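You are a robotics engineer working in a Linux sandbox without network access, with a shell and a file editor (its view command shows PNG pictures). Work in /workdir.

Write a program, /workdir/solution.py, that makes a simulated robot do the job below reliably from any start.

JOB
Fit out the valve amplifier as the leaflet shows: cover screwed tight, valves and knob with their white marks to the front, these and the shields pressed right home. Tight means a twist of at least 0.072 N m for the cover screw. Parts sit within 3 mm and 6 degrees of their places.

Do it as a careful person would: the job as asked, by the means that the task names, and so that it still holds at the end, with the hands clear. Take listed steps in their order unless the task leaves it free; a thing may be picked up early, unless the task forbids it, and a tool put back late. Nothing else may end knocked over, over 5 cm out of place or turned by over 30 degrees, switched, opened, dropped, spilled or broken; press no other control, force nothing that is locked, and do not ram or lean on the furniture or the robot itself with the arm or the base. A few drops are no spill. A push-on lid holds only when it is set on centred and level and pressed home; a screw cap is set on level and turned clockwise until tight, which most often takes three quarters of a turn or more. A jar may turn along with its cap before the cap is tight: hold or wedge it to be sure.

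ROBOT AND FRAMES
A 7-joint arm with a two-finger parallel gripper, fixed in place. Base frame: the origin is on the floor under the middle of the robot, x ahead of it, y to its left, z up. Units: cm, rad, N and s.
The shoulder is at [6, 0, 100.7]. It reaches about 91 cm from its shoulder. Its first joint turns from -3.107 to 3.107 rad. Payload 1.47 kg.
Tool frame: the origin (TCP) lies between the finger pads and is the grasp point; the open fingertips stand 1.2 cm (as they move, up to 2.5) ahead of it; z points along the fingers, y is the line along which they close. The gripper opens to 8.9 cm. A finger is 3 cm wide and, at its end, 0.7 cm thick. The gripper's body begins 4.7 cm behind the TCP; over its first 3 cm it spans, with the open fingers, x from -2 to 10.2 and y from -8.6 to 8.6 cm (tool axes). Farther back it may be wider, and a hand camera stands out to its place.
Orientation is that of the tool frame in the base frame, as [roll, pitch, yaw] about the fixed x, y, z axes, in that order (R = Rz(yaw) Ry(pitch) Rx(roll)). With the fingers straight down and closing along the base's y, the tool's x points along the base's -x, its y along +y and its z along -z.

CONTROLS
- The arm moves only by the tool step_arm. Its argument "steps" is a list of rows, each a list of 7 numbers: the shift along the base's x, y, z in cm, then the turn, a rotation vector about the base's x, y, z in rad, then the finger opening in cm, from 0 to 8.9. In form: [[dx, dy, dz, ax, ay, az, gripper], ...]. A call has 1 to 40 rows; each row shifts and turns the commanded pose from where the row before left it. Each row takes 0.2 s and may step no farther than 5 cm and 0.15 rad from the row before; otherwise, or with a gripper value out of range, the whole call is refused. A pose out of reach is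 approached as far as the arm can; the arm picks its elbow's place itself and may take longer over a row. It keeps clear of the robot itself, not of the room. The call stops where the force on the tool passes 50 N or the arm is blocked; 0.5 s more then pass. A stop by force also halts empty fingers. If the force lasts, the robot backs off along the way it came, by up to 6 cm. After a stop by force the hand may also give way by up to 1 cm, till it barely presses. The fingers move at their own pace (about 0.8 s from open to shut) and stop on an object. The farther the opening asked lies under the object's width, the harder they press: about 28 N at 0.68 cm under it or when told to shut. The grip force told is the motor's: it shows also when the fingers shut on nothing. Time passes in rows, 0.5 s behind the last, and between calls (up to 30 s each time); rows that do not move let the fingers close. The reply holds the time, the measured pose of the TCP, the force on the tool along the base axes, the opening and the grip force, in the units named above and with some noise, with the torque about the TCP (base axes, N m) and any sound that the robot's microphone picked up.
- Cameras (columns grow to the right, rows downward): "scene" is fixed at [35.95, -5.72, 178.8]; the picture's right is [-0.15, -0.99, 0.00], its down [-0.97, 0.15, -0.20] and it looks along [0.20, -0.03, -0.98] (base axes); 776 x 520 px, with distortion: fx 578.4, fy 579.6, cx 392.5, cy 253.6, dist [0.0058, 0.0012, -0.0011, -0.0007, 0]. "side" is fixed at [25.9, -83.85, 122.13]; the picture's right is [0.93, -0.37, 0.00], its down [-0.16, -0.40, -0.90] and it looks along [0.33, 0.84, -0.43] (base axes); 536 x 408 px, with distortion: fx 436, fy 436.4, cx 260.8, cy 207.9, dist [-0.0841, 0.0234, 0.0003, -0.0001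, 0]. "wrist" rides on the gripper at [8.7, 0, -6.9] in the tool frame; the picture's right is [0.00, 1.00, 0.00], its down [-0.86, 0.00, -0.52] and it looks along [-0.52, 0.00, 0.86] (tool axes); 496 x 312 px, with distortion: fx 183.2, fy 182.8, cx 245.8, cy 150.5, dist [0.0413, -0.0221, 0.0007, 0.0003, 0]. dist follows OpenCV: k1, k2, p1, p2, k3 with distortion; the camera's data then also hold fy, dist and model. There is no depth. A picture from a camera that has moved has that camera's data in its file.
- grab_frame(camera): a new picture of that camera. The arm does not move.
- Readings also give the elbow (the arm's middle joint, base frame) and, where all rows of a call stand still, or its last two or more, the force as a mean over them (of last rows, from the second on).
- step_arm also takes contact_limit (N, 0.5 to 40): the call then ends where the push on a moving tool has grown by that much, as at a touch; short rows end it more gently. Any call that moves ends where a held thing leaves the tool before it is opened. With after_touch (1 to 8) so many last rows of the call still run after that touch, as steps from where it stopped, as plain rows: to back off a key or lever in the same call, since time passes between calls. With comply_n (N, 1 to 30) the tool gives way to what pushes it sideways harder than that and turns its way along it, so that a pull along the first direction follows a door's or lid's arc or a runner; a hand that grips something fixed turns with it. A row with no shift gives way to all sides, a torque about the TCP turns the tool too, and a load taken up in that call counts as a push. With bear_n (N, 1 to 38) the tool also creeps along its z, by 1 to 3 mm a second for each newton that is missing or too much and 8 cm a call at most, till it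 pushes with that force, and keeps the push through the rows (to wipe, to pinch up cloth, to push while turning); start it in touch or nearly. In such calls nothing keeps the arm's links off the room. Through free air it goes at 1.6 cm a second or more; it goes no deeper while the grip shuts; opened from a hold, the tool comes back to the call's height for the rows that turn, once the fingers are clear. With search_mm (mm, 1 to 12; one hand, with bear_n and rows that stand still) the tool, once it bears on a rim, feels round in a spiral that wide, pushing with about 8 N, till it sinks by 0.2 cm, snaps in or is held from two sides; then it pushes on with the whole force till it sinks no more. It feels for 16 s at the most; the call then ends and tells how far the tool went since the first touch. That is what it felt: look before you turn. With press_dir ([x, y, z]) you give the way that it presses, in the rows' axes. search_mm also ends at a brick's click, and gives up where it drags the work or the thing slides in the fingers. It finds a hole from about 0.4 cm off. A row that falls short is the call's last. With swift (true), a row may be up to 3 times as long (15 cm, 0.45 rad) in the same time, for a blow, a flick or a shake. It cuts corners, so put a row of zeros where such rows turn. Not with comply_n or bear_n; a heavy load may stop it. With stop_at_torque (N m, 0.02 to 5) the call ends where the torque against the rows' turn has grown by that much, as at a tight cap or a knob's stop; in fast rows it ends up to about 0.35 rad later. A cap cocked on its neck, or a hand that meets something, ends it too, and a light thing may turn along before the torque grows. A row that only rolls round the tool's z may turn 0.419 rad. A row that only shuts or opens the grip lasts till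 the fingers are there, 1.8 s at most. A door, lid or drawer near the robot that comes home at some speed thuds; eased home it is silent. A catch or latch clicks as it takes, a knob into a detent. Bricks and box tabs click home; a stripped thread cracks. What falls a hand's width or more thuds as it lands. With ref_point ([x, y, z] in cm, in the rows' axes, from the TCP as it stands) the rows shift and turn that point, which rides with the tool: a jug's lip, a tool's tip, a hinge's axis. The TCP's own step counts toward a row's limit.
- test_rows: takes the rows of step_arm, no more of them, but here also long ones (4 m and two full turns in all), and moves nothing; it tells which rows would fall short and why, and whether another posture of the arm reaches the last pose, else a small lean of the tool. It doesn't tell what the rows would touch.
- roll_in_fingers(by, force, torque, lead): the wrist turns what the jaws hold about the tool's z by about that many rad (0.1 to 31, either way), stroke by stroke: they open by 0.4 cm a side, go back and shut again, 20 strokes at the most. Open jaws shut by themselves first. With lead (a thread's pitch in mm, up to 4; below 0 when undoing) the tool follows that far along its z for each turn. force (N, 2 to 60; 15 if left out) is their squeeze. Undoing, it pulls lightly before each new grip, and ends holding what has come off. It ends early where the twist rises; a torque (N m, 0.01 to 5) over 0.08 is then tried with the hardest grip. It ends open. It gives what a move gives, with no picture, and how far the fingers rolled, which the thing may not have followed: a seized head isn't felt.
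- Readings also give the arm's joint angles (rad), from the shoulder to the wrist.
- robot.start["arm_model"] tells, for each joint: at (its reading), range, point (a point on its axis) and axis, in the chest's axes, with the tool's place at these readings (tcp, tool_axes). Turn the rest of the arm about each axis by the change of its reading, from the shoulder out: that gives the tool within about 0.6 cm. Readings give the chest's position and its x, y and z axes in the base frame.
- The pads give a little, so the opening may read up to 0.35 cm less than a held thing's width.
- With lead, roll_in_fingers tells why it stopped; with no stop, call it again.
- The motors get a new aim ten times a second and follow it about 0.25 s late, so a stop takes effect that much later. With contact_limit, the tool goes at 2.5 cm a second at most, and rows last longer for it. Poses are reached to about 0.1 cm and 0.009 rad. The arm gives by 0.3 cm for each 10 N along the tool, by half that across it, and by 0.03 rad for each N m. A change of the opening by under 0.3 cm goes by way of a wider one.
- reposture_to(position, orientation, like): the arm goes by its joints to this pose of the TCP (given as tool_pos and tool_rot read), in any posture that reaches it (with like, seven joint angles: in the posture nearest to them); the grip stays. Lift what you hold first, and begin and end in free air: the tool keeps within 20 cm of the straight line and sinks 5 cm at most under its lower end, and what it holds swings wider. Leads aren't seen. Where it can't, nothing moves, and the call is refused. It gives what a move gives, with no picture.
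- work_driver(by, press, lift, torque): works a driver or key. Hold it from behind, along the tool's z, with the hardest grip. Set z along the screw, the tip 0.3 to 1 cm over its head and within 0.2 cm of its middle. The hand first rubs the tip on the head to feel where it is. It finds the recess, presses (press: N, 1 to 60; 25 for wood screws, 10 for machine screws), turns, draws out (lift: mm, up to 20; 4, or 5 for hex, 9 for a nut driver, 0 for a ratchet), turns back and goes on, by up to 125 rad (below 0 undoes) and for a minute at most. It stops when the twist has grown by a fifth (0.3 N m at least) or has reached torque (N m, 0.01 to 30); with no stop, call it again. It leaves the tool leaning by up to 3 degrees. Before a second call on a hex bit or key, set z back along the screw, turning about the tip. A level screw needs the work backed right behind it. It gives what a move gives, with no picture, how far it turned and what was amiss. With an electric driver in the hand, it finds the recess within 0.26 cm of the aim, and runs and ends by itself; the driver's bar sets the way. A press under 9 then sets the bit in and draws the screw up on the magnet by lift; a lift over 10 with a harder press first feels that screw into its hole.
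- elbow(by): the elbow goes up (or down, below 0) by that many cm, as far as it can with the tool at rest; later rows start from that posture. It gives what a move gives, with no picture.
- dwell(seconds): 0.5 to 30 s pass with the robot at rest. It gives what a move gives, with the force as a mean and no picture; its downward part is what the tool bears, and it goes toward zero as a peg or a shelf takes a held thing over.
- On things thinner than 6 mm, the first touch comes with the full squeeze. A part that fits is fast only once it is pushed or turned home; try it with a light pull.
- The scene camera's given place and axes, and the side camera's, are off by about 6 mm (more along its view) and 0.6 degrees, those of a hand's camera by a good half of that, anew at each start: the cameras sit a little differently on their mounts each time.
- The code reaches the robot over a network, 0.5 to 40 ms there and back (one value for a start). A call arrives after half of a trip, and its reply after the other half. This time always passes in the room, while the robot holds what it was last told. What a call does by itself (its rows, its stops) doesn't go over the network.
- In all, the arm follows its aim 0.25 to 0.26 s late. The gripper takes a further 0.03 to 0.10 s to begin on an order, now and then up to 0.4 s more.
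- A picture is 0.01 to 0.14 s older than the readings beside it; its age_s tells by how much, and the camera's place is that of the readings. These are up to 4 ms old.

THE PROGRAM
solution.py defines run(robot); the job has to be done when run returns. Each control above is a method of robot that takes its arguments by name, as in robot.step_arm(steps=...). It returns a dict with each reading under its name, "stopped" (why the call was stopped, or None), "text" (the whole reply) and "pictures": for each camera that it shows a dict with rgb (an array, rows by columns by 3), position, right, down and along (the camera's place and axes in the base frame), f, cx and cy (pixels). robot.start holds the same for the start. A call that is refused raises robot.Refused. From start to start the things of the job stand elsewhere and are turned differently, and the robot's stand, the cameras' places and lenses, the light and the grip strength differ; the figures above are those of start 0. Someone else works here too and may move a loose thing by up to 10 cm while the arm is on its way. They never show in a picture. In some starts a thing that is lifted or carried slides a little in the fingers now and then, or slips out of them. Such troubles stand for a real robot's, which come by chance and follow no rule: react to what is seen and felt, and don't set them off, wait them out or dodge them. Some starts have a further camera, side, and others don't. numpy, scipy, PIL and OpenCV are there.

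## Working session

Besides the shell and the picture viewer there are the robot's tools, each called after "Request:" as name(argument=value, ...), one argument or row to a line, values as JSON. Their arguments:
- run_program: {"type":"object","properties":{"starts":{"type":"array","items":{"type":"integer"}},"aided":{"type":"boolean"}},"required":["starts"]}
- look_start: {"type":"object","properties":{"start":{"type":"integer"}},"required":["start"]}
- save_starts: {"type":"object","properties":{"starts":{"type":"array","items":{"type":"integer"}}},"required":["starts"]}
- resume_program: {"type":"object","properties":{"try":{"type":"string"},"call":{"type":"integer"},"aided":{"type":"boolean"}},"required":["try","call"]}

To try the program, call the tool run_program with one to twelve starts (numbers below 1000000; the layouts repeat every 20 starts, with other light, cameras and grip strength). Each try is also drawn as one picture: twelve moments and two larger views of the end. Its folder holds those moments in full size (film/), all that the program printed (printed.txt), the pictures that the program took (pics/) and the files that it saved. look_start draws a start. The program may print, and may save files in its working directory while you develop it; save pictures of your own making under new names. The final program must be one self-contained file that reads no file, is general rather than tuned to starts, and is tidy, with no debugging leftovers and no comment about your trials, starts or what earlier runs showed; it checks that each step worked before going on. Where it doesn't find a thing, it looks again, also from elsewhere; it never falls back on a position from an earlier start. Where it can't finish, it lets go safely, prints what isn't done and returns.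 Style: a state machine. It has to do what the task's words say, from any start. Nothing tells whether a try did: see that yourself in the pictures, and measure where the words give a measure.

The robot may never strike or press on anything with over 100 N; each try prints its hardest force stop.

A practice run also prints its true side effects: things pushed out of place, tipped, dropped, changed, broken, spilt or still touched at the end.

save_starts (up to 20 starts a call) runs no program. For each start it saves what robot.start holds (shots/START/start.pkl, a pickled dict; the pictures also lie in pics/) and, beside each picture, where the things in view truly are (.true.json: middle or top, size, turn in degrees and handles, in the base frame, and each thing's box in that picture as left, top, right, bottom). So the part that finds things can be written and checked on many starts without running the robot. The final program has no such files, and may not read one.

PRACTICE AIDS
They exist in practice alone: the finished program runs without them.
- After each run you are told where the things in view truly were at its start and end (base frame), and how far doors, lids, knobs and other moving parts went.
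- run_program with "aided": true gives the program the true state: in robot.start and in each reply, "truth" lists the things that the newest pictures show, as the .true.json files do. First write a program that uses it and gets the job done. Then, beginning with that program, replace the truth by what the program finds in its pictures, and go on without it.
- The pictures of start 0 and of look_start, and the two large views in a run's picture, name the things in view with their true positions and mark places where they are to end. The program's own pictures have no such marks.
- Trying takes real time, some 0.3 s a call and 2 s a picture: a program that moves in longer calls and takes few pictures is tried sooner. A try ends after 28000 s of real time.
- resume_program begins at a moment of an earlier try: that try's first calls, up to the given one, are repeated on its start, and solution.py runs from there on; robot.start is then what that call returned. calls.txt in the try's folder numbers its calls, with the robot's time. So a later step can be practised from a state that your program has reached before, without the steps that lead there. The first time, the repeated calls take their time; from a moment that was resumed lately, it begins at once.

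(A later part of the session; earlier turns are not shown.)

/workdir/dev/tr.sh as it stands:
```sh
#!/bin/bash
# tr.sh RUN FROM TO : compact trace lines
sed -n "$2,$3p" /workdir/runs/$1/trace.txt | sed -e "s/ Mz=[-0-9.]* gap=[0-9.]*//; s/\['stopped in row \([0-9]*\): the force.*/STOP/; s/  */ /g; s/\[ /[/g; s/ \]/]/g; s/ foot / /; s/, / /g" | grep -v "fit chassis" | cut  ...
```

```bash
cd /workdir; n=$(grep -n "press_top left" runs/034_start2/trace.txt | head -1 | cut -d: -f1); dev/tr.sh 034_start2 $((n-14)) $((n+34)); echo; grep -n "stopped\|passed\|50" runs/034_start9/trace.txt | grep -v "PK\|grew\|has grown" | grep -i "stop" | grep -v " line " | head; grep -B3 -A3 "the force on the tool" runs/034_start9/trace.txt | grep -v " line \|PK" | cut -c1-200 | head -20
```

```text
 #482 [-0.01 0.04 -0.57] nudge [-3.74 -1.23 7.92] 
 #483 [-0.01 0.03 -0.56] nudge [-4.96 -2.49 8.55] 
 #484 [-0.01 0.04 -0.58] nudge [-5.57 -2.74 10.54] 
 #485 [0.01 0.04 -0.58] nudge [-7.01 -2.87 12.17] 
 #486 [0.01 0.04 -0.58] nudge [-6.66 -2.65 12.27] 
 #487 [0.02 0.03 -0.6] nudge [-6.15 -2.5 13.39] 
 #488 [0.03 0.03 -0.61] nudge [-6.06 -2.44 13.31] 
 #489 [0.03 0.04 -0.64] nudge [-6.49 -2.5 15.11] 
 #490 [0.03 0.05 -0.66] nudge [-6.03 -3.8 15.24] 
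 #491 [0.05 0.04 -0.69] nudge [-7.35 -2.67 17.1] 
 #492 [0.04 0.04 -0.69] nudge [-5.58 -2.3 8.87] 
 PIC 493
left driver valve best [0.04 0. 0.54] face 0.23 entered True snapped False
#493 t=556.2 release left driver valve
#495 t=559.1 press_top left driver valve
 #498 [0. 0.14 1.8] line [0.2 -0.7 0.2] 
 #501 [0.05 0.04 0.38] line [0.1 0.3 -0.1] 
 #503 [0.03 -0.03 -0.93] line [-0.6 0.0 0.1] STOP
 #504 [0.05 -0.03 -0.93] nudge [0.22 -0.53 2.44] 
 #505 [0.04 0.08 -0.93] nudge [-0.1 -0.23 3.77] 
 #506 [0.14 0.06 -0.94] nudge [-0.39 -0.26 6.75] 
 #507 [0.14 0.06 -0.94] nudge [-0.07 -0.39 6.56] 
 #508 [0.16 0.08 -0.95] nudge [-1.11 -0.15 9.2] 
 #509 [0.18 0.09 -0.95] nudge [-0.74 -0.15 9.86] 
 #510 [0.17 0.09 -0.95] nudge [-0.7 0.0 9.85] 
 #511 [0.1 0.11 -0.99] nudge [-0.69 0.1 10.74] 
 #512 [0.11 0.12 -1.] nudge [-1.28 -0.25 11.51] 
 #513 [0.18 0.15 -1.01] nudge [-2.44 -0.71 13.47] 
 #514 [0.2 0.16 -1.02] nudge [-2.8 0.12 13.65] 
 #515 [0.24 0.16 -1.02] nudge [-2.88 -0.93 15.15] 
 #516 [0.22 0.16 -1.02] nudge [-1.52 -0.27 14.51] 
 #517 [0.22 0.19 -1.03] nudge [-1.41 -1.0 16.16] 
 #518 [0.23 0.22 -1.03] nudge [-2.06 -1.07 18.01] 
 #519 [0.22 0.21 -1.04] nudge [-2.23 -0.68 17.7] 
 #520 [0.26 0.2 -1.04] nudge [-3.05 0.05 19.5] 
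 #521 [0.33 0.2 -1.04] nudge [-3.93 -0.37 21.39] 
 #522 [0.34 0.22 -1.04] nudge [-2.48 -0.48 21.01] 
 #523 [0.34 0.27 -1.03] nudge [-2.24 -1.0 23.49] 
 #524 [0.33 0.27 -1.03] nudge [-2.1 -0.4 23.59] 
 #525 [0.34 0.28 -1.04] nudge [-2.68 -0.51 25.42] 
 #526 [0.35 0.3 -1.04] nudge [-3.13 -0.68 27.15] 
 #527 [0.37 0.33 -1.06] nudge [-2.84 -2.06 27.11] 
 #528 [0.39 0.34 -1.07] nudge [-3.83 -0.85 28.86] 
 #529 [0.25 0.29 -1.07] nudge [-3.41 0.72 17.1] 
press_top: the left driver valve does not snap home
#530 t=599.6 recover left driver valve
#532 t=601.3 approach left driver valve
 driver [58.02 13.68 77.68] s=0.72 err [0.12 -0.12 -0.12] yaw -1.1 tilt 1
#534 t=602.2 grasp left driver valve

22:      #32 step_arm {'contact_limit': 2.5} t=78.3 p=[60.29, -7.35, 86.92] F=[0.5, -0.4, -0.4] gap=3.56 gf=24.0 ['stopped in row 7: the force on the tool changed by as much as was asked; the commanded pos']
25:      #37 step_arm {'contact_limit': 2.5} t=83.8 p=[59.97, -6.9, 86.71] F=[-0.9, 0.7, 0.4] gap=3.56 gf=23.8 ['stopped in row 8: the force on the tool changed by as much as was asked; the commanded pos']
27:      #44 step_arm {'contact_limit': 2.5} t=91.1 p=[60.0, -6.84, 86.7] F=[-0.6, -0.1, 0.2] gap=3.56 gf=24.7 ['stopped in row 9: the force on the tool changed by as much as was asked; the commanded pos']
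29:      #49 step_arm {'contact_limit': 2.5} t=97.3 p=[59.97, -6.88, 86.69] F=[-0.2, 0.2, 0.1] gap=3.56 gf=24.3 ['stopped in row 11: the force on the tool changed by as much as was asked; the commanded po']
31:      #57 step_arm {'contact_limit': 2.5} t=104.3 p=[60.11, -6.77, 86.92] F=[-0.8, -0.5, -0.4] gap=3.56 gf=23.7 ['stopped in row 5: the force on the tool changed by as much as was asked; the commanded pos']
33:      #65 step_arm {'contact_limit': 2.5} t=111.7 p=[59.86, -6.99, 86.89] F=[-0.9, 1.1, -0.7] gap=3.56 gf=23.6 ['stopped in row 6: the force on the tool changed by as much as was asked; the commanded pos']
35:      #74 step_arm {'contact_limit': 2.5} t=120.0 p=[60.35, -6.84, 86.94] F=[0.5, -0.8, -0.2] gap=3.56 gf=24.1 ['stopped in row 8: the force on the tool changed by as much as was asked; the commanded pos']
37:      #83 step_arm {'contact_limit': 2.5} t=128.8 p=[59.94, -6.9, 86.72] F=[1.8, 0.8, -1.2] gap=3.56 gf=23.8 ['stopped in row 10: the force on the tool changed by as much as was asked; the commanded po']
40:      #96 step_arm {'contact_limit': 2.5} t=140.0 p=[59.97, -6.83, 86.71] F=[-1.5, -0.2, 0.8] gap=3.56 gf=24.3 ['stopped in row 11: the force on the tool changed by as much as was asked; the commanded po']
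42:      #106 step_arm {'contact_limit': 2.5} t=150.1 p=[60.0, -6.86, 86.71] F=[1.0, 0.5, 0.4] gap=3.56 gf=23.3 ['stopped in row 13: the force on the tool changed by as much as was asked; the commanded po']
   fit chassis [60.09 -6.92 73.03] s=0.84 err [-0.01 -0.02  0.03] yaw -0.2 tilt 0
#24 t=70.2 probe rectifier
   PIC 28
      #32 step_arm {'contact_limit': 2.5} t=78.3 p=[60.29, -7.35, 86.92] F=[0.5, -0.4, -0.4] gap=3.56 gf=24.0 ['stopped in row 7: the force on the tool changed by as much as was asked; the commanded p
   FACE 0.141
      #37 step_arm {'contact_limit': 2.5} t=83.8 p=[59.97, -6.9, 86.71] F=[-0.9, 0.7, 0.4] gap=3.56 gf=23.8 ['stopped in row 8: the force on the tool changed by as much as was asked; the commanded pos
      #44 step_arm {'contact_limit': 2.5} t=91.1 p=[60.0, -6.84, 86.7] F=[-0.6, -0.1, 0.2] gap=3.56 gf=24.7 ['stopped in row 9: the force on the tool changed by as much as was asked; the commanded pos
      #49 step_arm {'contact_limit': 2.5} t=97.3 p=[59.97, -6.88, 86.69] F=[-0.2, 0.2, 0.1] gap=3.56 gf=24.3 ['stopped in row 11: the force on the tool changed by as much as was asked; the commanded p
      #57 step_arm {'contact_limit': 2.5} t=104.3 p=[60.11, -6.77, 86.92] F=[-0.8, -0.5, -0.4] gap=3.56 gf=23.7 ['stopped in row 5: the force on the tool changed by as much as was asked; the commanded
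      #65 step_arm {'contact_limit': 2.5} t=111.7 p=[59.86, -6.99, 86.89] F=[-0.9, 1.1, -0.7] gap=3.56 gf=23.6 ['stopped in row 6: the force on the tool changed by as much as was asked; the commanded 
      #74 step_arm {'contact_limit': 2.5} t=120.0 p=[60.35, -6.84, 86.94] F=[0.5, -0.8, -0.2] gap=3.56 gf=24.1 ['stopped in row 8: the force on the tool changed by as much as was asked; the commanded 
      #83 step_arm {'contact_limit': 2.5} t=128.8 p=[59.94, -6.9, 86.72] F=[1.8, 0.8, -1.2] gap=3.56 gf=23.8 ['stopped in row 10: the force on the tool changed by as much as was asked; the commanded p
   PIC 87
      #96 step_arm {'contact_limit': 2.5} t=140.0 p=[59.97, -6.83, 86.71] F=[-1.5, -0.2, 0.8] gap=3.56 gf=24.3 ['stopped in row 11: the force on the tool changed by as much as was asked; the commanded
      #106 step_arm {'contact_limit': 2.5} t=150.1 p=[60.0, -6.86, 86.71] F=[1.0, 0.5, 0.4] gap=3.56 gf=23.3 ['stopped in row 13: the force on the tool changed by as much as was asked; the commanded p
      #111 step_arm {'contact_limit': 2.5} t=155.9 p=[60.05, -6.85, 86.68] F=[0.2, 0.6, -0.1] gap=3.56 gf=24.1 ['stopped in row 9: the force on the tool changed by as much as was asked; the commanded 
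      #122 step_arm {'contact_limit': 2.5} t=165.6 p=[59.98, -6.83, 86.79] F=[0.6, -0.1, -0.3] gap=3.56 gf=23.9 ['stopped in row 7: the force on the tool changed by as much as was asked; the commanded
      #128 step_arm {'contact_limit': 2.5} t=171.8 p=[60.08, -6.96, 86.9] F=[-0.3, -0.1, -1.1] gap=3.56 gf=23.9 ['stopped in row 8: the force on the tool changed by as much as was asked; the commanded
      #134 step_arm {'contact_limit': 2.5} t=177.9 p=[59.91, -6.77, 86.81] F=[-0.1, -1.5, 1.1] gap=3.56 gf=24.1 ['stopped in row 8: the force on the tool changed by as much as was asked; the commanded
      #144 step_arm {'contact_limit': 2.5} t=187.3 p=[60.25, -7.05, 86.94] F=[-0.1, 0.5, 0.8] gap=3.56 gf=23.5 ['stopped in row 8: the force on the tool changed by as much as was asked; the commanded 
```

```bash
cd /workdir; grep -n "stopped" runs/034_start9/trace.txt | grep -v "changed by" | grep -v "the force on t'\|: the force on the t'" | cut -c1-220 | head -5; grep -n -i "50 N\|passed" runs/034_start9/calls.txt | head; n=$(grep -n "press_top rect" runs/034_start9/trace.txt | head -1 | cut -d: -f1); dev/tr.sh 034_start9 $((n-8)) $((n+14)); sed -n 1,3p runs/034_start9/calls.txt | cut -c1-200
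```

```text
112:      #286 foot [-0.04  0.08 -1.03] line [0.7, -0.3, 0.1] Mz=0.02 gap=0.0 ['stopped in row 15: the force on the tool']
137:      #311 foot [ 0.01 -0.1  -1.56] nudge [-2.32, 0.71, 22.29] Mz=0.02 gap=0.0 ['heard: snap', 'stopped in row 3: the force on the tool ']
 #272 [0.19 0.1 -0.74] nudge [-2.95 2.12 13.38] 
 #273 [0.19 0.1 -0.76] nudge [-3.61 2.41 15.17] 
 #274 [0.2 0.1 -0.76] nudge [-3.98 3.86 15.86] 
 #275 [0.2 0.08 -0.79] nudge [-3.35 3.13 16.3] 
 #276 [0.19 0.09 -0.79] nudge [-2.94 1.79 9.91] 
 PIC 277
rectifier best [-0.01 0.02 1.68] face 0.14 entered True snapped False
#277 t=317.3 release rectifier
#279 t=320.6 press_top rectifier
 #282 [0.06 0.06 0.34] line [0.2 -0.1 0.7] 
 #286 [-0.04 0.08 -1.03] line [0.7 -0.3 0.1] STOP
 #287 [-0.02 0.03 -1.03] nudge [0.0 -0.22 2.1] 
 #288 [0.02 0.06 -1.04] nudge [-0.54 -0.01 5.29] 
 #289 [0.02 0.06 -1.04] nudge [-0.82 0.03 5.44] 
 #290 [0.02 0.06 -1.04] nudge [-0.92 -0.14 5.69] 
 #291 [0.08 0.04 -1.05] nudge [-0.52 -0.3 6.55] 
 #292 [0.06 0.06 -1.05] nudge [-0.43 -0.77 6.6] 
 #293 [0.07 0.04 -1.05] nudge [-0.28 -0.25 7.78] 
 #294 [0.07 0.04 -1.05] nudge [-0.24 -0.25 8.14] 
 #295 [0.06 0.03 -1.05] nudge [-0.09 -0.18 7.65] 
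 #296 [0.06 0.01 -1.06] nudge [-0.36 0.1 9.52] 
 #297 [0.13 0.04 -1.07] nudge [-1.05 -0.26 10.26] 
 #298 [0.15 0.04 -1.08] nudge [-0.61 0.08 11.79] 
1 4.5 s step_arm
2 6.6 s reposture_to
3 6.6 s grab_frame
```

```bash
cd /workdir; for r in 033_start3 033_start11; do n=$(grep -n " drive right" runs/$r/trace.txt | head -1 | cut -d: -f1); m=$(grep -n " put_back" runs/$r/trace.txt | head -1 | cut -d: -f1); dev/tr.sh $r $((n-3)) $m | sed 's/STOP/S/' | cut -c1-100 | head -48; done; n=$(grep -n " drive right" runs/033_start13/trace.txt | head -1 | cut -d: -f1); dev/tr.sh 033_start13 $((n-3)) $((n+24)) | cut -c1-100
```

```text
 hold [-3.71 0. 18.37] lean 11.2 spin -90.0
 in hand tool [60.41 -7.22 86.88] s=0.00 err [0.01 -0.02 -0.32] yaw -0.1 tilt 3
#97 t=170.7 drive right screw
 #98 [-0.04 -0.05 6.31] line [0.7 0.6 -3.1] 
 #101 [0.02 0.02 4.92] line [0.2 -0.7 -4.0] 
 #102 [0.27 -0.06 4.83] bear [0.4 0.9 5.2] 
 #103 [-0.01 0.14 5.64] line [1.0 0.2 -3.1] 
 #107 [0.26 0.09 4.9] line [-0.7 0.0 -3.2] 
 #108 [0.39 0.19 4.82] bear [-0.6 0.7 2.9] 
 #109 [-0.27 -0.18 5.8] line [-1.0 -0.3 -3.1] 
 #112 [-0.19 -0.14 4.82] line [0.0 -0.1 -2.8] 
 #113 [0.01 -0.11 4.79] bear [-0.3 0.1 5.2] 
 #114 [-0.35 0.23 5.76] line [-0.6 0.1 -2.8] 
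 #117 [-0.05 0.22 4.83] line [-0.3 0.3 -2.7] 
 #118 [0.22 0.17 4.82] bear [-0.2 0.6 5.5] 
 #119 [-0.23 -0.04 5.61] line [-1.1 0.8 -2.5] 
 #126 [0.1 -0.12 4.86] line [0.1 0.2 -3.7] 
 #127 [0.37 -0.14 4.83] bear [0.6 0.6 5.2] 
 #128 [0.14 0.23 5.73] line [-0.1 0.4 -3.4] 
 #133 [0.22 -0.02 4.95] line [-0.6 -0.2 -2.5] 
 #134 [0.35 0.05 4.8] bear [-0.7 0.1 3.6] 
 #135 [0.39 0.07 4.8] bear [-0.3 1.6 3.6] 
 #136 [-0.63 -0.32 5.8] line [0.0 -0.2 -3.0] 
 #138 [-0.22 0. 5.11] line [0.2 0.2 -2.4] S
 #139 [0.05 0.19 5.12] bear [0.5 0.9 3.7] 
drive: the right screw does not get tight
#139 t=286.0 recover right screw
#142 t=289.9 carry right screw
 hold [-2.85 0. 18.88] lean 8.6 spin -90.0
 in hand tool [60.33 -7.27 87.] s=0.00 err [0.23 0.03 -0.4] yaw -0.3 tilt 5
#144 t=291.6 drive right screw
 #145 [-0.04 0.12 6.37] line [0.3 0.0 -3.8] 
 #147 [0.07 0.12 4.75] line [-0.7 0.4 -2.8] 
 #148 [0.05 0.08 4.7] bear [0.1 0.8 4.7] 
 #149 [0.09 -0.08 5.78] line [0.4 0.3 -3.6] 
 #153 [0.2 0.02 4.79] line [-0.5 0.8 -3.5] 
 #154 [0.41 -0.01 4.67] bear [0.1 -0.2 6.3] 
 #155 [0.35 0.05 4.69] bear [-0.1 1.1 6.4] 
 #156 [-0.43 -0.11 5.66] line [0.4 -0.3 -4.0] 
 #159 [-0.19 -0.06 4.93] line [0.7 -0.9 -2.7] 
 #160 [0.12 0.02 4.68] bear [0.1 0.1 4.9] 
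 #161 [0.15 0.06 4.69] bear [-1.1 0.4 4.5] 
 #162 [-0.29 0.09 5.83] line [-0.1 -0.3 -3.3] 
 #165 [0.07 0.11 4.89] line [0.6 -1.0 -3.8] 
 #166 [0. 0.1 4.68] bear [1.2 0.4 4.6] 
 #167 [0.15 0.11 4.69] bear [-0.3 0.3 3.9] 
 #168 [-0.15 -0.23 5.78] line [0.7 0.8 -3.3] 
 #171 [0.13 -0.23 4.85] line [-0.7 0.0 -4.0] 
 hold [-9.24 -0. 15.2] lean 31.9 spin -90.0
 in hand tool [53.81 5.25 87.15] s=0.00 err [0.01 -0.05 0.85] yaw -1.3 tilt 2
#80 t=152.9 drive right screw
 #81 [0.08 0.06 6.27] line [0.0 -0.7 -2.5] 
 #83 [0. -0.05 5.87] line [-0.3 -0.8 -2.5] S
 #84 [0.17 -0.24 5.87] bear [0.2 -1.2 5.4] 
 #85 [-0.22 0.41 5.91] line [-0.3 0.0 -1.7] 
 #88 [0.16 0.12 5.87] line [0.3 0.2 -2.9] S
 #89 [0.43 -0.06 5.9] bear [0.1 -0.4 5.0] 
 #90 [-0.32 0.01 5.9] line [-0.4 0.6 0.7] 
 #97 [-0.15 -0.15 6.38] line [-1.9 1.1 -1.8] S
 #98 [0.59 -0.71 5.91] bear [0.2 -0.4 5.1] 
 #99 [0.51 -0.68 5.91] bear [-0.2 -1.0 4.3] 
 #100 [-0.36 0.13 5.91] line [-0.4 0.0 -0.2] 
 #103 [-0.19 0.06 5.91] line [0.1 0.2 -2.3] S
 #104 [0.09 -0.12 5.92] bear [-0.6 -0.4 4.8] 
 #105 [0. -0.04 5.92] line [1.2 0.0 1.8] 
 #110 [0.03 -0.08 5.92] line [-0.2 -0.4 -2.3] S
 #111 [0.47 -0.27 5.88] bear [1.0 0.1 4.6] 
 #112 [-0.05 0.48 5.9] line [0.1 -1.0 -0.9] 
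 #116 [0.11 0.41 5.9] line [-0.1 -0.5 -3.0] S
 #117 [0.4 0.24 5.89] bear [-1.0 0.5 5.5] 
 #118 [-0.15 -0.06 5.89] line [1.7 1.9 -0.6] 
 #131 [0.12 -0.49 6.2] line [1.6 1.2 -2.8] S
 #132 [-0.3 -0.8 5.87] bear [-2.8 -1.3 6.3] 
 #133 [-0.14 -0.64 5.84] bear [-0.9 -1.1 5.4] 
drive: the right screw does not get tight
#133 t=273.1 recover right screw
#136 t=276.3 carry right screw
 hold [-9.95 -0. 15.01] lean 34.1 spin -90.0
 in hand tool [53.94 5.21 87.06] s=0.00 err [-0.06 -0.09 0.66] yaw -0.2 tilt 1
#138 t=278.3 drive right screw
 #139 [0.04 0.07 6.37] line [-0.6 -0.2 -3.8] 
 #142 [0.02 0.09 5.61] line [0.0 0.8 -1.8] S
 #143 [0.44 -0.33 5.63] bear [1.4 0.4 6.2] 
 #144 [-0.33 0.38 5.79] line [-0.4 0.0 -3.2] 
 #147 [0.13 0.19 5.62] line [0.2 -0.8 -3.3] S
 #148 [0.41 0.01 5.63] bear [-0.4 0.5 5.1] 
 #149 [-0.27 0.07 5.81] line [1.8 1.5 -4.2] 
 #152 [0.06 -0.05 5.75] line [0.7 1.2 -3.1] S
 #153 [0.35 -0.44 5.65] bear [2.4 -1.1 4.6] 
 #154 [0.24 -0.46 5.64] bear [1.2 -0.7 3.8] 
 #155 [-0.52 0.2 5.66] line [0.4 0.0 -3.8] 
 #159 [-0.12 0.05 5.64] line [-0.6 0.1 -2.9] S
 #160 [0.19 -0.24 5.64] bear [2.9 0.9 2.5] 
 #161 [-0.24 0.06 5.83] line [-0.5 0.2 -3.0] 
 #165 [0.15 -0.09 5.79] line [-0.5 0.7 -0.3] S
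 #166 [0.25 -0.24 5.77] bear [-0.5 -0.3 5.0] 
 hold [-4.8 0. 17.38] lean 17.1 spin -90.0
 in hand tool [34.43 -37.09 87.13] s=0.00 err [0.53 -0.29 0.53] yaw -0.1 tilt 2
#85 t=154.9 drive right screw
 #86 [0.12 -0.04 6.33] line [-0.1 0.2 -3.4] 
 #88 [0.1 -0. 5.53] line [0.5 0.1 -1.8] STOP
 #89 [0.04 -0.22 5.54] bear [1.0 -1.2 4.1] 
 #90 [0.17 0.01 5.74] line [-0.5 -0.1 -3.5] 
 #93 [0.16 -0.11 5.55] line [-0.4 -0.9 -2.7] STOP
 #94 [0.33 -0.26 5.55] bear [0.4 -0.4 4.6] 
 #95 [-0.41 0.2 5.73] line [-0.9 0.3 -3.7] 
 #98 [-0.1 0.11 5.54] line [-0.4 0.2 -2.4] STOP
 #99 [0.05 -0.08 5.57] bear [0.3 -1.0 4.9] 
 #100 [-0.24 0.28 5.66] line [0.5 0.1 -3.8] 
 #103 [0.18 0.07 5.54] line [1.3 -0.8 -2.6] STOP
 #104 [0.09 -0.09 5.54] bear [0.1 -0.4 5.3] 
 #105 [-0.2 0.04 5.8] line [-0.2 0.3 -2.6] 
 #108 [-0.07 -0.12 5.55] line [-0.1 -0.3 -2.8] STOP
 #109 [0.19 -0.31 5.54] bear [1.5 -0.3 4.3] 
 #110 [0.17 -0.03 5.76] line [-0.9 0.0 -4.0] 
 #112 [0.39 -0.24 5.54] line [-0.1 0.2 -3.5] STOP
 #113 [0.37 -0.32 5.54] bear [0.6 1.6 5.7] 
 #114 [-0.36 0.18 5.83] line [-0.4 0.1 -3.7] 
 #118 [-0.31 0.17 5.54] line [-1.0 0.1 -2.4] STOP
 #119 [-0.21 0.03 5.55] bear [0.4 0.7 5.2] 
drive: the right screw does not get tight
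#119 t=250.8 recover right screw
#122 t=254.5 carry right screw
```

```bash
cd /workdir; grep -h -B2 -A2 "the torque" runs/033_start{3,11}/trace.txt | cut -c1-170 | head -40; grep -l "crack" runs/*/trace.txt runs/*/printed.txt 2>/dev/null | head; grep -h "Mz=\(-0\.[2-9]\|0\.[2-9]\)" runs/033_start{3,11,13}/trace.txt | grep bear | cut -c1-150 | head
```

```text
      #242 foot [-0.22 -0.51  5.7 ] line [0.5, 0.2, -3.5] Mz=0.02 gap=4.2 
      #244 foot [0.02 0.09 5.32] line [-0.8, 0.1, -2.3] Mz=0.02 gap=4.2 ['stopped in row 12: the force on the tool']
      #245 foot [0.32 0.04 5.02] bear [0.1, 0.2, -1.3] Mz=0.19 gap=4.2 ['stopped in row 9: the torque grew by the']
#246 t=628.0 carry left screw
   hold [-3.45  0.   18.81] lean 10.4 spin -90.0
--
      #252 foot [-0.09  0.11  5.88] line [0.5, -0.3, -1.7] Mz=-0.02 gap=4.2 ['stopped in row 7: the force on the tool ']
      #253 foot [0.41 0.02 5.27] bear [2.5, -1.2, 3.3] Mz=0.0 gap=4.2 
      #254 foot [0.37 0.01 5.09] bear [0.0, -0.6, -0.5] Mz=0.05 gap=4.2 ['stopped in row 24: the torque grew by th']
#255 t=650.4 put_back screwdriver
      #259 foot [0.15 0.08 6.61] line [0.2, 0.0, -3.5] Mz=0.0 gap=4.2 
--
      #187 foot [ 0.01 -0.02  6.27] line [-0.6, 0.1, -3.7] Mz=0.01 gap=4.18 
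      #188 foot [ 0.06 -0.06  5.97] line [0.0, 0.3, -1.5] Mz=-0.03 gap=4.18 ['stopped in row 7: the force on the tool ']
      #189 foot [ 0.23 -0.28  5.5 ] bear [0.7, 0.3, -1.9] Mz=0.02 gap=4.18 ['stopped in row 31: the torque grew by th']
#190 t=402.9 carry left screw
   hold [-9.99 -0.   15.34] lean 32.5 spin -90.0
--
      #193 foot [ 0.08 -0.03  6.38] line [0.1, 0.2, -3.0] Mz=-0.02 gap=4.18 ['stopped in row 5: the force on the tool ']
      #194 foot [ 0.27 -0.27  5.76] bear [-0.8, -1.8, 5.0] Mz=0.01 gap=4.18 
      #195 foot [ 0.35 -0.25  5.68] bear [1.0, -0.5, 0.2] Mz=0.01 gap=4.18 ['stopped in row 23: the torque grew by th']
      #196 foot [ 0.42 -0.27  5.68] bear [0.4, -1.1, 0.6] Mz=-0.01 gap=4.18 ['stopped in row 6: the torque grew by the']
#197 t=423.1 put_back screwdriver
      #201 foot [-0.07  0.07  6.83] line [-0.1, 0.0, -3.1] Mz=-0.01 gap=4.18 
```

```bash
cd /workdir; for r in 033_start3 033_start11; do grep -n " drive \| put_back \| carry .*screw" runs/$r/trace.txt | cut -c1-60 | tr '\n' ';'; echo; n=$(grep -n " carry left screw" runs/$r/trace.txt | sed -n 2p | cut -d: -f1); sed -n "$((n-5)),$((n+16))p" runs/$r/trace.txt | cut -c1-150; done; ls runs | head -30 | tr '\n' ' '
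```

```text
34:#44 t=90.4 carry right screw;55:#68 t=130.8 carry left screw;75:#93 t=166.8 carry right screw;79:#97 t=170.7 drive right screw;104:#142 t=289.9 carry right screw;108:#144 t=291.6 drive right screw;138:#187 t=450.6 carry right screw;142:#189 t=452.6 drive right screw;170:#232 t=593.1 carry right screw;174:#236 t=596.0 drive right screw;182:#246 t=628.0 carry left screw;186:#248 t=629.3 drive left screw;191:#255 t=650.4 put_back screwdriver;
      #240 foot [0.06 0.51 4.91] bear [0.2, 1.3, 5.8] Mz=0.02 gap=4.2 
      #241 foot [0.42 0.59 4.91] bear [1.6, 3.1, 4.2] Mz=0.01 gap=4.2 
      #242 foot [-0.22 -0.51  5.7 ] line [0.5, 0.2, -3.5] Mz=0.02 gap=4.2 
      #244 foot [0.02 0.09 5.32] line [-0.8, 0.1, -2.3] Mz=0.02 gap=4.2 ['stopped in row 12: the force on the tool']
      #245 foot [0.32 0.04 5.02] bear [0.1, 0.2, -1.3] Mz=0.19 gap=4.2 ['stopped in row 9: the torque grew by the']
#246 t=628.0 carry left screw
   hold [-3.45  0.   18.81] lean 10.4 spin -90.0
   in hand tool [60.64  0.78 87.27] s=0.00 err [ 0.04 -0.02 -0.13] yaw 0.0 tilt 2
   fit chassis [53.74 -2.94 73.06] s=0.59 err [-0.06  0.06  0.06] yaw -0.9 tilt 0
#248 t=629.3 drive left screw
      #249 foot [ 0.04 -0.11  6.15] line [0.5, -0.8, -2.7] Mz=0.02 gap=4.2 
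      #252 foot [-0.09  0.11  5.88] line [0.5, -0.3, -1.7] Mz=-0.02 gap=4.2 ['stopped in row 7: the force on the tool ']
      #253 foot [0.41 0.02 5.27] bear [2.5, -1.2, 3.3] Mz=0.0 gap=4.2 
      #254 foot [0.37 0.01 5.09] bear [0.0, -0.6, -0.5] Mz=0.05 gap=4.2 ['stopped in row 24: the torque grew by th']
#255 t=650.4 put_back screwdriver
      #259 foot [0.15 0.08 6.61] line [0.2, 0.0, -3.5] Mz=0.0 gap=4.2 
      #261 foot [0.12 0.04 1.99] line [-0.6, 0.8, -2.6] Mz=0.03 gap=4.2 
      #262 foot [ 0.14  0.08 -0.25] line [-0.1, -0.2, -1.6] Mz=0.01 gap=4.2 ['stopped in row 22: the force on the tool']
#264 t=674.3 locate knob
    knob [ 65.32 -23.41  73.06] s=0.83 err [-0.08 -0.01  0.06] yaw -2.4 tilt 0
   hold [0.9  0.   3.45] lean 0.0 spin -100.0
#268 t=685.0 approach knob
34:#38 t=78.9 carry right screw;52:#54 t=105.6 carry left screw;71:#76 t=148.2 carry right screw;75:#80 t=152.9 drive right screw;101:#136 t=276.3 carry right screw;105:#138 t=278.3 drive right screw;130:#182 t=388.0 carry right screw;134:#186 t=390.7 drive right screw;138:#190 t=402.9 carry left screw;142:#192 t=404.2 drive left screw;147:#197 t=423.1 put_back screwdriver;1476:#1759 t=2229.0 put_back left power valve;1479:#1762 t=2231.0 put_back left power valve;1482:#1765 t=2233.0 put_back left power valve;1485:#1768 t=2235.0 put_back left power valve;1488:#1771 t=2237.1 put_back left power valve;1491:#1774 t=2239.2 put_back left power valve;1494:#1777 t=2241.3 put_back left power valve;1497:#1780 t=2243.4 put_back left power valve;
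   fit chassis [59.91  1.14 73.19] s=0.59 err [-0.49 -0.06  0.19] yaw -1.6 tilt 0
#186 t=390.7 drive right screw
      #187 foot [ 0.01 -0.02  6.27] line [-0.6, 0.1, -3.7] Mz=0.01 gap=4.18 
      #188 foot [ 0.06 -0.06  5.97] line [0.0, 0.3, -1.5] Mz=-0.03 gap=4.18 ['stopped in row 7: the force on the tool ']
      #189 foot [ 0.23 -0.28  5.5 ] bear [0.7, 0.3, -1.9] Mz=0.02 gap=4.18 ['stopped in row 31: the torque grew by th']
#190 t=402.9 carry left screw
   hold [-9.99 -0.   15.34] lean 32.5 spin -90.0
   in hand tool [53.09 -2.48 87.18] s=0.00 err [-0.11 -0.08  0.48] yaw -0.1 tilt 0
   fit chassis [60.18  1.24 73.19] s=0.62 err [-0.22  0.04  0.19] yaw -1.7 tilt 0
#192 t=404.2 drive left screw
      #193 foot [ 0.08 -0.03  6.38] line [0.1, 0.2, -3.0] Mz=-0.02 gap=4.18 ['stopped in row 5: the force on the tool ']
      #194 foot [ 0.27 -0.27  5.76] bear [-0.8, -1.8, 5.0] Mz=0.01 gap=4.18 
      #195 foot [ 0.35 -0.25  5.68] bear [1.0, -0.5, 0.2] Mz=0.01 gap=4.18 ['stopped in row 23: the torque grew by th']
      #196 foot [ 0.42 -0.27  5.68] bear [0.4, -1.1, 0.6] Mz=-0.01 gap=4.18 ['stopped in row 6: the torque grew by the']
#197 t=423.1 put_back screwdriver
      #201 foot [-0.07  0.07  6.83] line [-0.1, 0.0, -3.1] Mz=-0.01 gap=4.18 
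      #203 foot [ 0.1  -0.09  1.98] line [0.1, 2.0, -3.6] Mz=-0.02 gap=4.18 
      #204 foot [ 0.1  -0.08  0.38] line [0.4, -0.1, -1.9] Mz=0.0 gap=4.18 ['stopped in row 18: the force on the tool']
#206 t=446.2 locate knob
    knob [ 66.97 -18.22  73.19] s=0.76 err [-0.03  0.08  0.19] yaw -1.6 tilt 0
   hold [0.   0.   2.85] lean 0.0 spin 0.0
#208 t=448.6 approach knob
002_start0 003_start0 004_start0 005_start0 006_start0 007_start0 008_start0 009_start19 010_start19 011_start0 012_start0 013_start0 014_start0 015_start0 016_start0 017_start0 020_start7 021_start1 022_start1 023_start1 024_start1 024_start2 024_start5 024_start6 025_start0 025_start1 025_start2 025_start3 025_start4 025_start5 
```

```bash
cd /workdir; cat runs/*/trace.txt runs/*/printed.txt 2>/dev/null | grep -o "heard: [a-z ,]*" | sort | uniq -c; grep -l "bear" runs/*/printed.txt | tr '\n' ' '; for f in dev/e1[0-5].py dev/x[1-8].py; do echo "$f: $(grep -c 'work_driver' $f) $(grep -c 'stop_at_torque' $f)"; done; grep -h -i "twist\|clutch" runs/*/printed.txt | cut -c1-260 | sort | uniq | head -12
```

```text
      5 heard: pop
     93 heard: snap
      1 heard: thud
runs/006_start0/printed.txt runs/007_start0/printed.txt runs/012_start0/printed.txt runs/016_start0/printed.txt runs/017_start0/printed.txt runs/021_start1/printed.txt runs/024_start1/printed.txt runs/024_start2/printed.txt runs/024_start5/printed.txt runs/024_start6/printed.txt runs/029_start3/printed.txt dev/e10.py: 0 0
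dev/e11.py: 0 0
dev/e12.py: 0 0
dev/e13.py: 0 0
dev/e14.py: 0 0
dev/e15.py: 0 0
dev/x1.py: 0 0
dev/x2.py: 0 0
dev/x3.py: 0 0
dev/x4.py: 0 0
dev/x5.py: 0 2
dev/x6.py: 0 0
dev/x7.py: 0 1
dev/x8.py: 1 1
20 0.06 [60.44, -6.95, 86.52] 0.768 2 the twist at the wrist rose to the torque asked for 92.0
stopped: the twist at the wrist rose to the torque asked for
tq 0.03 t=264.5 p=[ 60.38 -11.95  86.54] dp=[ 0.04 -0.03  0.  ] dR=[0.001 0.012 1.411] F=[0.4, 0.4, 0.5] M=[-0.01, 0.02, 0.0] gap=1.49 gf=0.0 J3=-0.407 ['mean force: [0.19, 0.16, 0.09]', 'fingers rolled: 1.414', 'strokes: 3', 'stopped: the twist at the wrist r
tq 0.05 t=276.1 p=[ 60.38 -11.94  86.54] dp=[ 0.04 -0.02  0.  ] dR=[0.002 0.011 1.279] F=[0.8, -0.2, 0.9] M=[0.02, 0.02, -0.01] gap=1.49 gf=0.1 J3=-0.426 ['mean force: [0.11, 0.17, 0.13]', 'fingers rolled: 0.035', 'strokes: 2', 'stopped: the twist at the wrist
tq 0.07 t=287.1 p=[ 60.39 -11.92  86.54] dp=[0.05 0.   0.  ] dR=[0.002 0.011 1.152] F=[0.0, -0.2, 0.0] M=[0.0, -0.02, -0.03] gap=1.49 gf=0.1 J3=-0.447 ['mean force: [0.04, -0.06, -0.29]', 'fingers rolled: 0.035', 'strokes: 2', 'stopped: the twist at the wrist 
tq 0.08 t=297.7 p=[ 60.38 -11.93  86.54] dp=[ 0.04 -0.01  0.  ] dR=[0.001 0.012 1.077] F=[0.0, 0.0, 0.0] M=[-0.01, 0.02, 0.04] gap=1.49 gf=0.2 J3=-0.457 ['mean force: [0.05, -0.16, 0.0]', 'fingers rolled: 0.035', 'strokes: 2', 'stopped: the twist at the wrist 
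tq 0.1 t=337.9 p=[ 60.39 -11.95  86.53] dp=[ 0.05 -0.03 -0.01] dR=[0.007 0.013 1.117] F=[0.3, -0.1, -0.4] M=[0.03, 0.0, 0.01] gap=1.49 gf=0.1 J3=-0.475 ['mean force: [-0.13, 0.11, 0.08]', 'fingers rolled: 2.618', 'strokes: 6', 'stopped: the twist at the wrist 
tq 0.12 t=363.5 p=[ 60.4  -11.89  86.54] dp=[0.06 0.03 0.  ] dR=[0.012 0.026 1.973] F=[0.3, 0.2, 0.1] M=[-0.01, -0.03, 0.0] gap=1.55 gf=0.0 J3=-0.314 ['mean force: [0.08, -0.15, -0.1]', 'fingers rolled: 2.269', 'strokes: 4', 'stopped: the twist at the wrist ro
```

```bash
cd /workdir; cat dev/x5.py dev/x7.py dev/x8.py | cut -c1-220; for r in 027 028 029 030 031; do echo == $r; head -c 2500 runs/${r}_start3/printed.txt | cut -c1-200; done
```

```text
def run(robot):
    arm = Arm(robot); arm.opening = 1.8
    c = np.array([60.40, -6.90, 84.0]); tip = np.array([0, 0, 2.5])
    def yaw_of():
        s = min(truths(robot, 'screw'), key=lambda x: math.dist(x['centre'], c)); return s['yaw']
    at = lambda h, y=0.6: np.r_[c + UP * (h + 2.5), y, 0.0]
    def regrip(y=0.6, h=0.07):
        arm.fingers(1.8); arm.line(at(0.6, arm.pose[3]), pace=1); arm.line(at(0.6, y), pace=1); arm.line(at(0.2, y)); arm.align(at(h, y), tip, 0.03); arm.fingers(0.0)
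    arm.line(shifted(arm.pose, UP * 1.0))
    arm.line(at(1.0), pace=1); print(yaw_of())
    regrip(0.0)
    for k in range(4):
        arm.step([[0, 0, 0, 0, 0, 0.05]] * 5); print('undo', round(math.degrees(arm.pose[3])), yaw_of(), arm.reply['moment'][2])
    for T in (0.02, 0.03, 0.04, 0.05, 0.06, 0.07, 0.08, 0.09):
        ok = arm.step([[0, 0, 0, 0, 0, -0.02]] * 25, stop_at_torque=T)
        print('T', T, 'stopped' if not ok else 'ran', 'hand', round(math.degrees(arm.pose[3])), 'screw', yaw_of(), arm.reply['moment'][2], arm.reply['tool_pos'], arm.reply['gripper_force'])
    for speed in (0.02, 0.1, 0.4):
        for rep in range(2):
            regrip(1.0)
            n = min(40, round(2.0 / speed))
            ok = arm.step([[0, 0, 0, 0, 0, -speed]] * n, stop_at_torque=0.08)
            print('speed', speed, 'stopped' if not ok else 'ran', round(math.degrees(arm.pose[3])), yaw_of(), arm.reply['tool_pos'], arm.reply['force'], arm.gap)
    for rep in range(3):
        regrip(1.4); rows = []
        for k in range(4):
            rows += [[0, 0, 0, 0, 0, -0.1, 2.2]] * 2 + [[0, 0, 0, 0, 0, -0.1, 0.0]] * 4
        arm.note(robot.step_arm(steps=rows)); print('impact', yaw_of(), arm.reply['tool_pos'], arm.gap)
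def experiment(robot, job):
    arm = job.arm; arm.opening = 0.0
    def tr():
        T = robot.grab_frame(camera='scene')['truth'] + robot.grab_frame(camera='wrist')['truth']
        s = [x for x in T if x['name'] == 'cover screw' and x['centre'][1] < -5]; d = [x for x in T if 'shaft' in x['name'] and x['centre'][1] < 10]
        return s and (s[0]['centre'][2], s[0]['yaw']), d and d[0]['now']
    def press(rows, f=10):
        ok = arm.step([[0, 0, 0, 0, 0, -0.0003]] * rows, bear_n=f, press_dir=[0, 0, -1], stop_at_torque=0.12); d = arm.reply
        print(f"t={d['t']} p={d['tool_pos']} F={d['force']} Mz={d['moment'][2]}", (d['stopped'] or '')[:70], d['text'].partition('heard')[2][:40], tr()); return ok
    for k in range(4):
        if not press(25): break
    for k in range(6): press(1)
    for k in range(4): press(25)
    print(arm.reply['text'])
def experiment(robot, job):
    arm = job.arm; arm.opening = 0.0
    def tr():
        T = robot.grab_frame(camera='wrist')['truth']
        s = [x for x in T if x['name'] == 'cover screw' and x['centre'][1] < -5]; d = [x for x in T if 'shaft' in x['name'] and x['centre'][1] < 10]
        return s and (s[0]['centre'][2], s[0]['yaw']), d and d[0]['now']
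    def press(rows, f, turn, **kw):
        ok = arm.step([[0, 0, 0, 0, 0, turn]] * rows, bear_n=f, press_dir=[0, 0, -1], **kw); d = arm.reply
        print(f"f={f} t={d['t']} p={d['tool_pos']} F={d['force']} Mz={d['moment'][2]}", (d['stopped'] or '')[:70], d['text'].partition('heard')[2][:40], tr()); return ok
    for f in (5, 6, 7, 8): press(8, f, 0.0)
    for k in range(3):
        if not press(25, 8, -0.004, stop_at_torque=0.1): break
    arm.line(shifted(arm.pose, UP * 1.0)); print(tr(), truths(robot, 'screw', cam='scene'))
    try:
        d = robot.work_driver(by=3.0, press=10, lift=4, torque=0.12); arm.note(d); print(d['text'].replace('\n', ' | ')[:190]); print(d['text'].replace('\n', ' | ')[-190:]); print(tr())
    except Exception as e: print(e)
== 027
92.0
20 0.06 [60.44, -6.95, 86.52] 0.768 2 the twist at the wrist rose to the torque asked for 92.0
30 0.08 [60.38, -6.95, 86.54] 3.002 3 None 90.0
60 0.1 [60.44, -6.91, 86.57] 3.002 2 None 90.0
60 0.12 [60.4, -6.92, 86.53] 3.002 2 None 89.0
60 0.15 [60.36, -6.84, 86.56] 3.002 2 None 89.0
== 028
92.0
undo 14 93.0 -0.06
undo 29 93.0 -0.02
undo 43 94.0 -0.01
undo 57 94.0 -0.01
T 0.02 stopped hand 57 screw 94.0 -0.04 [60.45, -6.84, 86.52] 22.1
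T 0.03 stopped hand 57 screw 94.0 0.0 [60.45, -6.85, 86.52] 22.1
T 0.04 stopped hand 56 screw 94.0 0.04 [60.45, -6.85, 86.52] 22.6
T 0.05 stopped hand 56 screw 94.0 0.02 [60.46, -6.84, 86.53] 21.6
T 0.06 stopped hand 55 screw 94.0 -0.02 [60.46, -6.84, 86.53] 22.0
T 0.07 ran hand 27 screw 93.0 0.05 [60.51, -6.86, 86.51] 21.7
T 0.08 ran hand -2 screw 92.0 0.02 [60.46, -6.92, 86.5] 21.8
T 0.09 ran hand -30 screw 91.0 0.06 [60.42, -6.94, 86.5] 21.5
speed 0.02 ran 11 89.0 [60.43, -6.91, 86.56] [0.8, -2.9, -0.6] 0.87
speed 0.02 ran 11 88.0 [60.43, -6.91, 86.57] [0.0, 0.0, -2.4] 0.88
speed 0.1 ran -57 87.0 [60.4, -6.94, 86.5] [0.9, 0.7, 3.5] 0.88
speed 0.1 ran -57 86.0 [60.4, -6.91, 86.51] [-0.2, -0.3, 0.9] 0.88
speed 0.4 ran -58 86.0 [60.42, -6.97, 86.51] [-1.5, 0.2, 0.5] 0.87
speed 0.4 ran -57 85.0 [60.39, -6.97, 86.6] [-0.7, -2.4, -0.3] 0.89
impact 85.0 [60.31, -6.79, 86.53] 0.85
impact 85.0 [60.48, -7.06, 86.61] 0.88
impact 85.0 [60.38, -6.91, 86.53] 0.87
== 029
J [-0.27  0.28 -0.09  1.85  0.27  0.42 -0.36]
hover [(' screw', [60.4, 0.9, 83.9], 120.0, 0), (' screw', [60.4, -6.9, 83.9], 111.0, 0), ('driver', [73.3, -24.4, 88.9], -102.0, 0)]
True
at [(' screw', [60.4, 0.9, 83.9], 120.0, 0), (' screw', [60.4, -6.9, 83.9], 111.0, 0), ('driver', [73.3, -24.4, 88.9], -102.0, 0)]
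shut t=157.4 p=[73.42, -24.44, 92.11] F=[-0.19, 0.0, 0.29] gap=4.2 []
shut [(' screw', [60.4, 0.9, 83.9], 120.0, 0), (' screw', [60.4, -6.9, 83.9], 111.0, 0), ('driver', [73.4, -24.4, 88.9], -102.0, 0)]
tip [-10.61  -0.03  15.17]
lifted t=162.3 p=[73.25, -24.43, 100.31] F=[-0.01, 0.08, -3.28] gap=4.2 []
lifted [(' screw', [60.4, 0.9, 83.9], 120.0, 0), (' screw', [60.4, -6.9, 83.9], 111.0, 0), ('driver', [73.2, -24.5, 97.1], -102.0, 1)]
[ 73.34 -24.55  81.8 ] [-0.27  0.44 -0.1   1.6   0.26  0.5  -0.34]
over [(' screw', [60.4, 0.9, 83.9], 120.0, 0), (' screw', [60.4, -6.9, 83.9], 111.0, 0), ('driver', [60.5, -6.9, 101.8], -102.0, 0)]
over [(' screw', [60.4, 0.9, 83.9], 120.0, 0), (' screw', [60.4, -6.9, 83.9], 111.0, 0), ('driver', [60.5, -6.9, 101.8], -102.0, 0)]
[-0.06 -0.15 -0.06  2.21 -0.13  0.47  0.2 ]
touch t=172.4 p=[60.39, -6.97, 103.23] F=[-0.7, 0.0, -2.8] gap=4.2 ['stopped in row 8: the force on the tool changed by as much a']
[-0.03 -0.06 -0.18]
4 t=175.9 p=[60.41, -6.95, 103.16] F=[-0.84, 0.44, 0.91] gap=4.2 []
tip [-0.02 -0.   -0.25] [0.05, 0.17, 0.03]
bear [(' screw', [60.4, 0.9, 83.9], 120.0, 0), (' screw', [60.4, -6.9, 83.9], 111.0, 0), ('driver', [60.4, -6.9, 100.0], -102.0, 0)]
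7 t=179.5 p=[60.37, -6.94, 103.09] F=[-1.22, 0.57, 3.66] gap=4.2 []
tip [-0.05 -0.03 -0.32] [0.05, 0.19, 0.0]
bear [(' screw', [60.4, 0.9, 83.9], 120.0, 0), (' screw', [60.4, -6.9, 83.8], 154.0, 0), ('driver', [60.4, -6.9, 99.9], -102.0, 0)]
10 t=183.1 p=[60.5, -7.0, 102.86] F=[-1.21, 0.36, 5.97] gap=4.2 []
tip [ 0.2  -0.06 -0.55] [0.09, 0.18, 0.0]
bear [(' screw', [60.4, 0.9, 83.9], 120.0, 0), (' screw', [60.4, -6.9, 83.6], -79.0, 0), ('driver', [60.5, -7.0, 99.7], -102.0, 0)]
10 t=186.6 p=[60.53, -6.95, 102.55] F=[-0.87, 0.22, 6.27] gap=4.2 []
tip [ 0.27 -0.07 -0.86] [-0.04, 0.09, 0.38]
bear [(' screw', [60.4, 0.9, 83.9], 120.0, 0), (' screw', [60.4, -6.9, 83.4], 50.0, 0), ('driver', [60.5, -7.0, 99.4], -101.0, 0)]
10 t=190.2 p=[60.58, -6.99, 102.51] F=[0.65, -0.37, 6.48] gap=4.2 []
tip [ 0.47 -0.14 -0.9 ] [0.12, -0.34, 0.01]
bear [(' screw', [60.4, 0.9, 83.9], 120.0, 0), (' screw', [60.4, -6.9, 83.4], 10.0, 0), ('driver', [60.6, -7.0, 99.5], -101.0, 1)]
== 030
t=177.9 p=[60.51, -6.98, 102.82] F=[-0.7, 1.2, 6.4] Mz=0.0   ((83.6, 129.0), -1428.7)
t=183.5 p=[60.63, -7.02, 102.43] F=[2.2, 0.1, 5.7] Mz=0.22   ([], -2774.4)
t=189.1 p=[60.58, -7.05, 102.27] F=[-0.1, 0.4, 6.4] Mz=0.01   ([], -3569.5)
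t=194.7 p=[60.65, -6.93, 101.91] F=[-1.4, 1.5, 14.2] Mz=0.33   ([], -4554.9)
t=195.7 p=[60.61, -6.94, 101.84] F=[1.8, -0.4, 4.1] Mz=-0.02   ([], -4720.2)
t=196.5 p=[60.59, -6.95, 101.82] F=[1.4, -0.2, 6.8] Mz=0.33   ([], -4822.5)
t=197.3 p=[60.58, -6.99, 101.87] F=[-1.6, -1.2, 6.8] Mz=-0.02   ([], -4962.8)
t=198.1 p=[60.63, -6.95, 101.8] F=[2.6, -0.3, 1.3] Mz=0.03   ([], -5079.3)
t=198.9 p=[60.65, -6.9, 101.72] F=[0.2, -0.4, 5.2] Mz=0.49   ([], -5189.8)
t=199.7 p=[60.63, -6.95, 101.68] F=[-0.6, 0.8, 7.1] Mz=0.01   ([], -5357.0)
t=205.3 p=[60.63, -6.96, 101.64] F=[3.9, -0.8, 4.9] Mz=0.01   ([], -6340.1)
t=210.9 p=[60.65, -6.98, 101.47] F=[1.3, -0.9, 6.9] Mz=0.18   ([], -7190.7)
t=216.6 p=[60.68, -6.97, 101.41] F=[5.0, -1.8, -0.2] Mz=0.0   ([], -8001.3)
t=222.2 p=[60.64, -6.99, 101.34] F=[4.4, -0.7, 4.7] Mz=0.09   ([], -8822.1)
t: 222.2
tool_pos: [60.64, -6.99, 101.34]
tool_rot: [3.142, -0.637, -0.274]
force: [4.4, -0.7, 4.7]
moment: [-0.07, -0.76, 0.09]
finger_gap: 4.22
gripper_force: 22.1
joint angles: [-0.098, -0.106, -0.024, 2.292, -0.281, 0.339, 0.387]
elbow: [7.87, -0.35, 130.52]
joints allow a turn about the tool's z of: [2.618, -3.491]
chest position: [-0.01, 0.01, 100.69]
chest axes: [[1.0, 0.0, 0.0001], [0.0, 1.0, 0.0], [-0.0001, 0.0, 1.0]]
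== 031
f=5 t=174.5 p=[60.41, -6.95, 103.17] F=[-0.9, 1.3, 2.1] Mz=0.03   ([], -0.0)
f=6 t=176.7 p=[60.38, -6.95, 103.14] F=[-0.6, 0.2, 2.9] Mz=0.01   ([], -144.3)
f=7 t=178.8 p=[60.39, -6.93, 103.08] F=[-1.1, 0.3, 3.1] Mz=-0.01   ([], -375.1)
f=8 t=181.0 p=[60.41, -6.98, 103.0] F=[-1.3, 1.0, 4.4] Mz=0.03   ([], -736.4)
f=8 t=186.6 p=[60.44, -6.95, 102.75] F=[-0.7, -0.1, 4.3] Mz=0.02   ([], -1763.2)
f=8 t=190.1 p=[60.48, -6.97, 102.58] F=[0.9, 0.0, -0.2] Mz=0.07 stopped in row 15: the torque grew by the amount asked; the commanded   ([], -2276.0)
([], -2276.0) []
t: 213.9 | tool_pos: [58.79, -6.23, 101.98] | tool_rot: [-3.14, -0.801, -0.351] | force: [0.1, 0.6, -3.0] | moment: [-0.01, 0.03, -0.01] | finger_gap: 4.22 | gripper_force: 21.8 | joint angl
lbow: [5.69, 0.91, 130.4] | chest position: [0.01, 0.01, 100.69] | chest axes: [[1.0, 0.0, -0.0001], [0.0, 1.0, 0.0], [0.0001, 0.0, 1.0]] | turned: 0.0 | stopped: the bit has left its recess
([], -5923.8)
```

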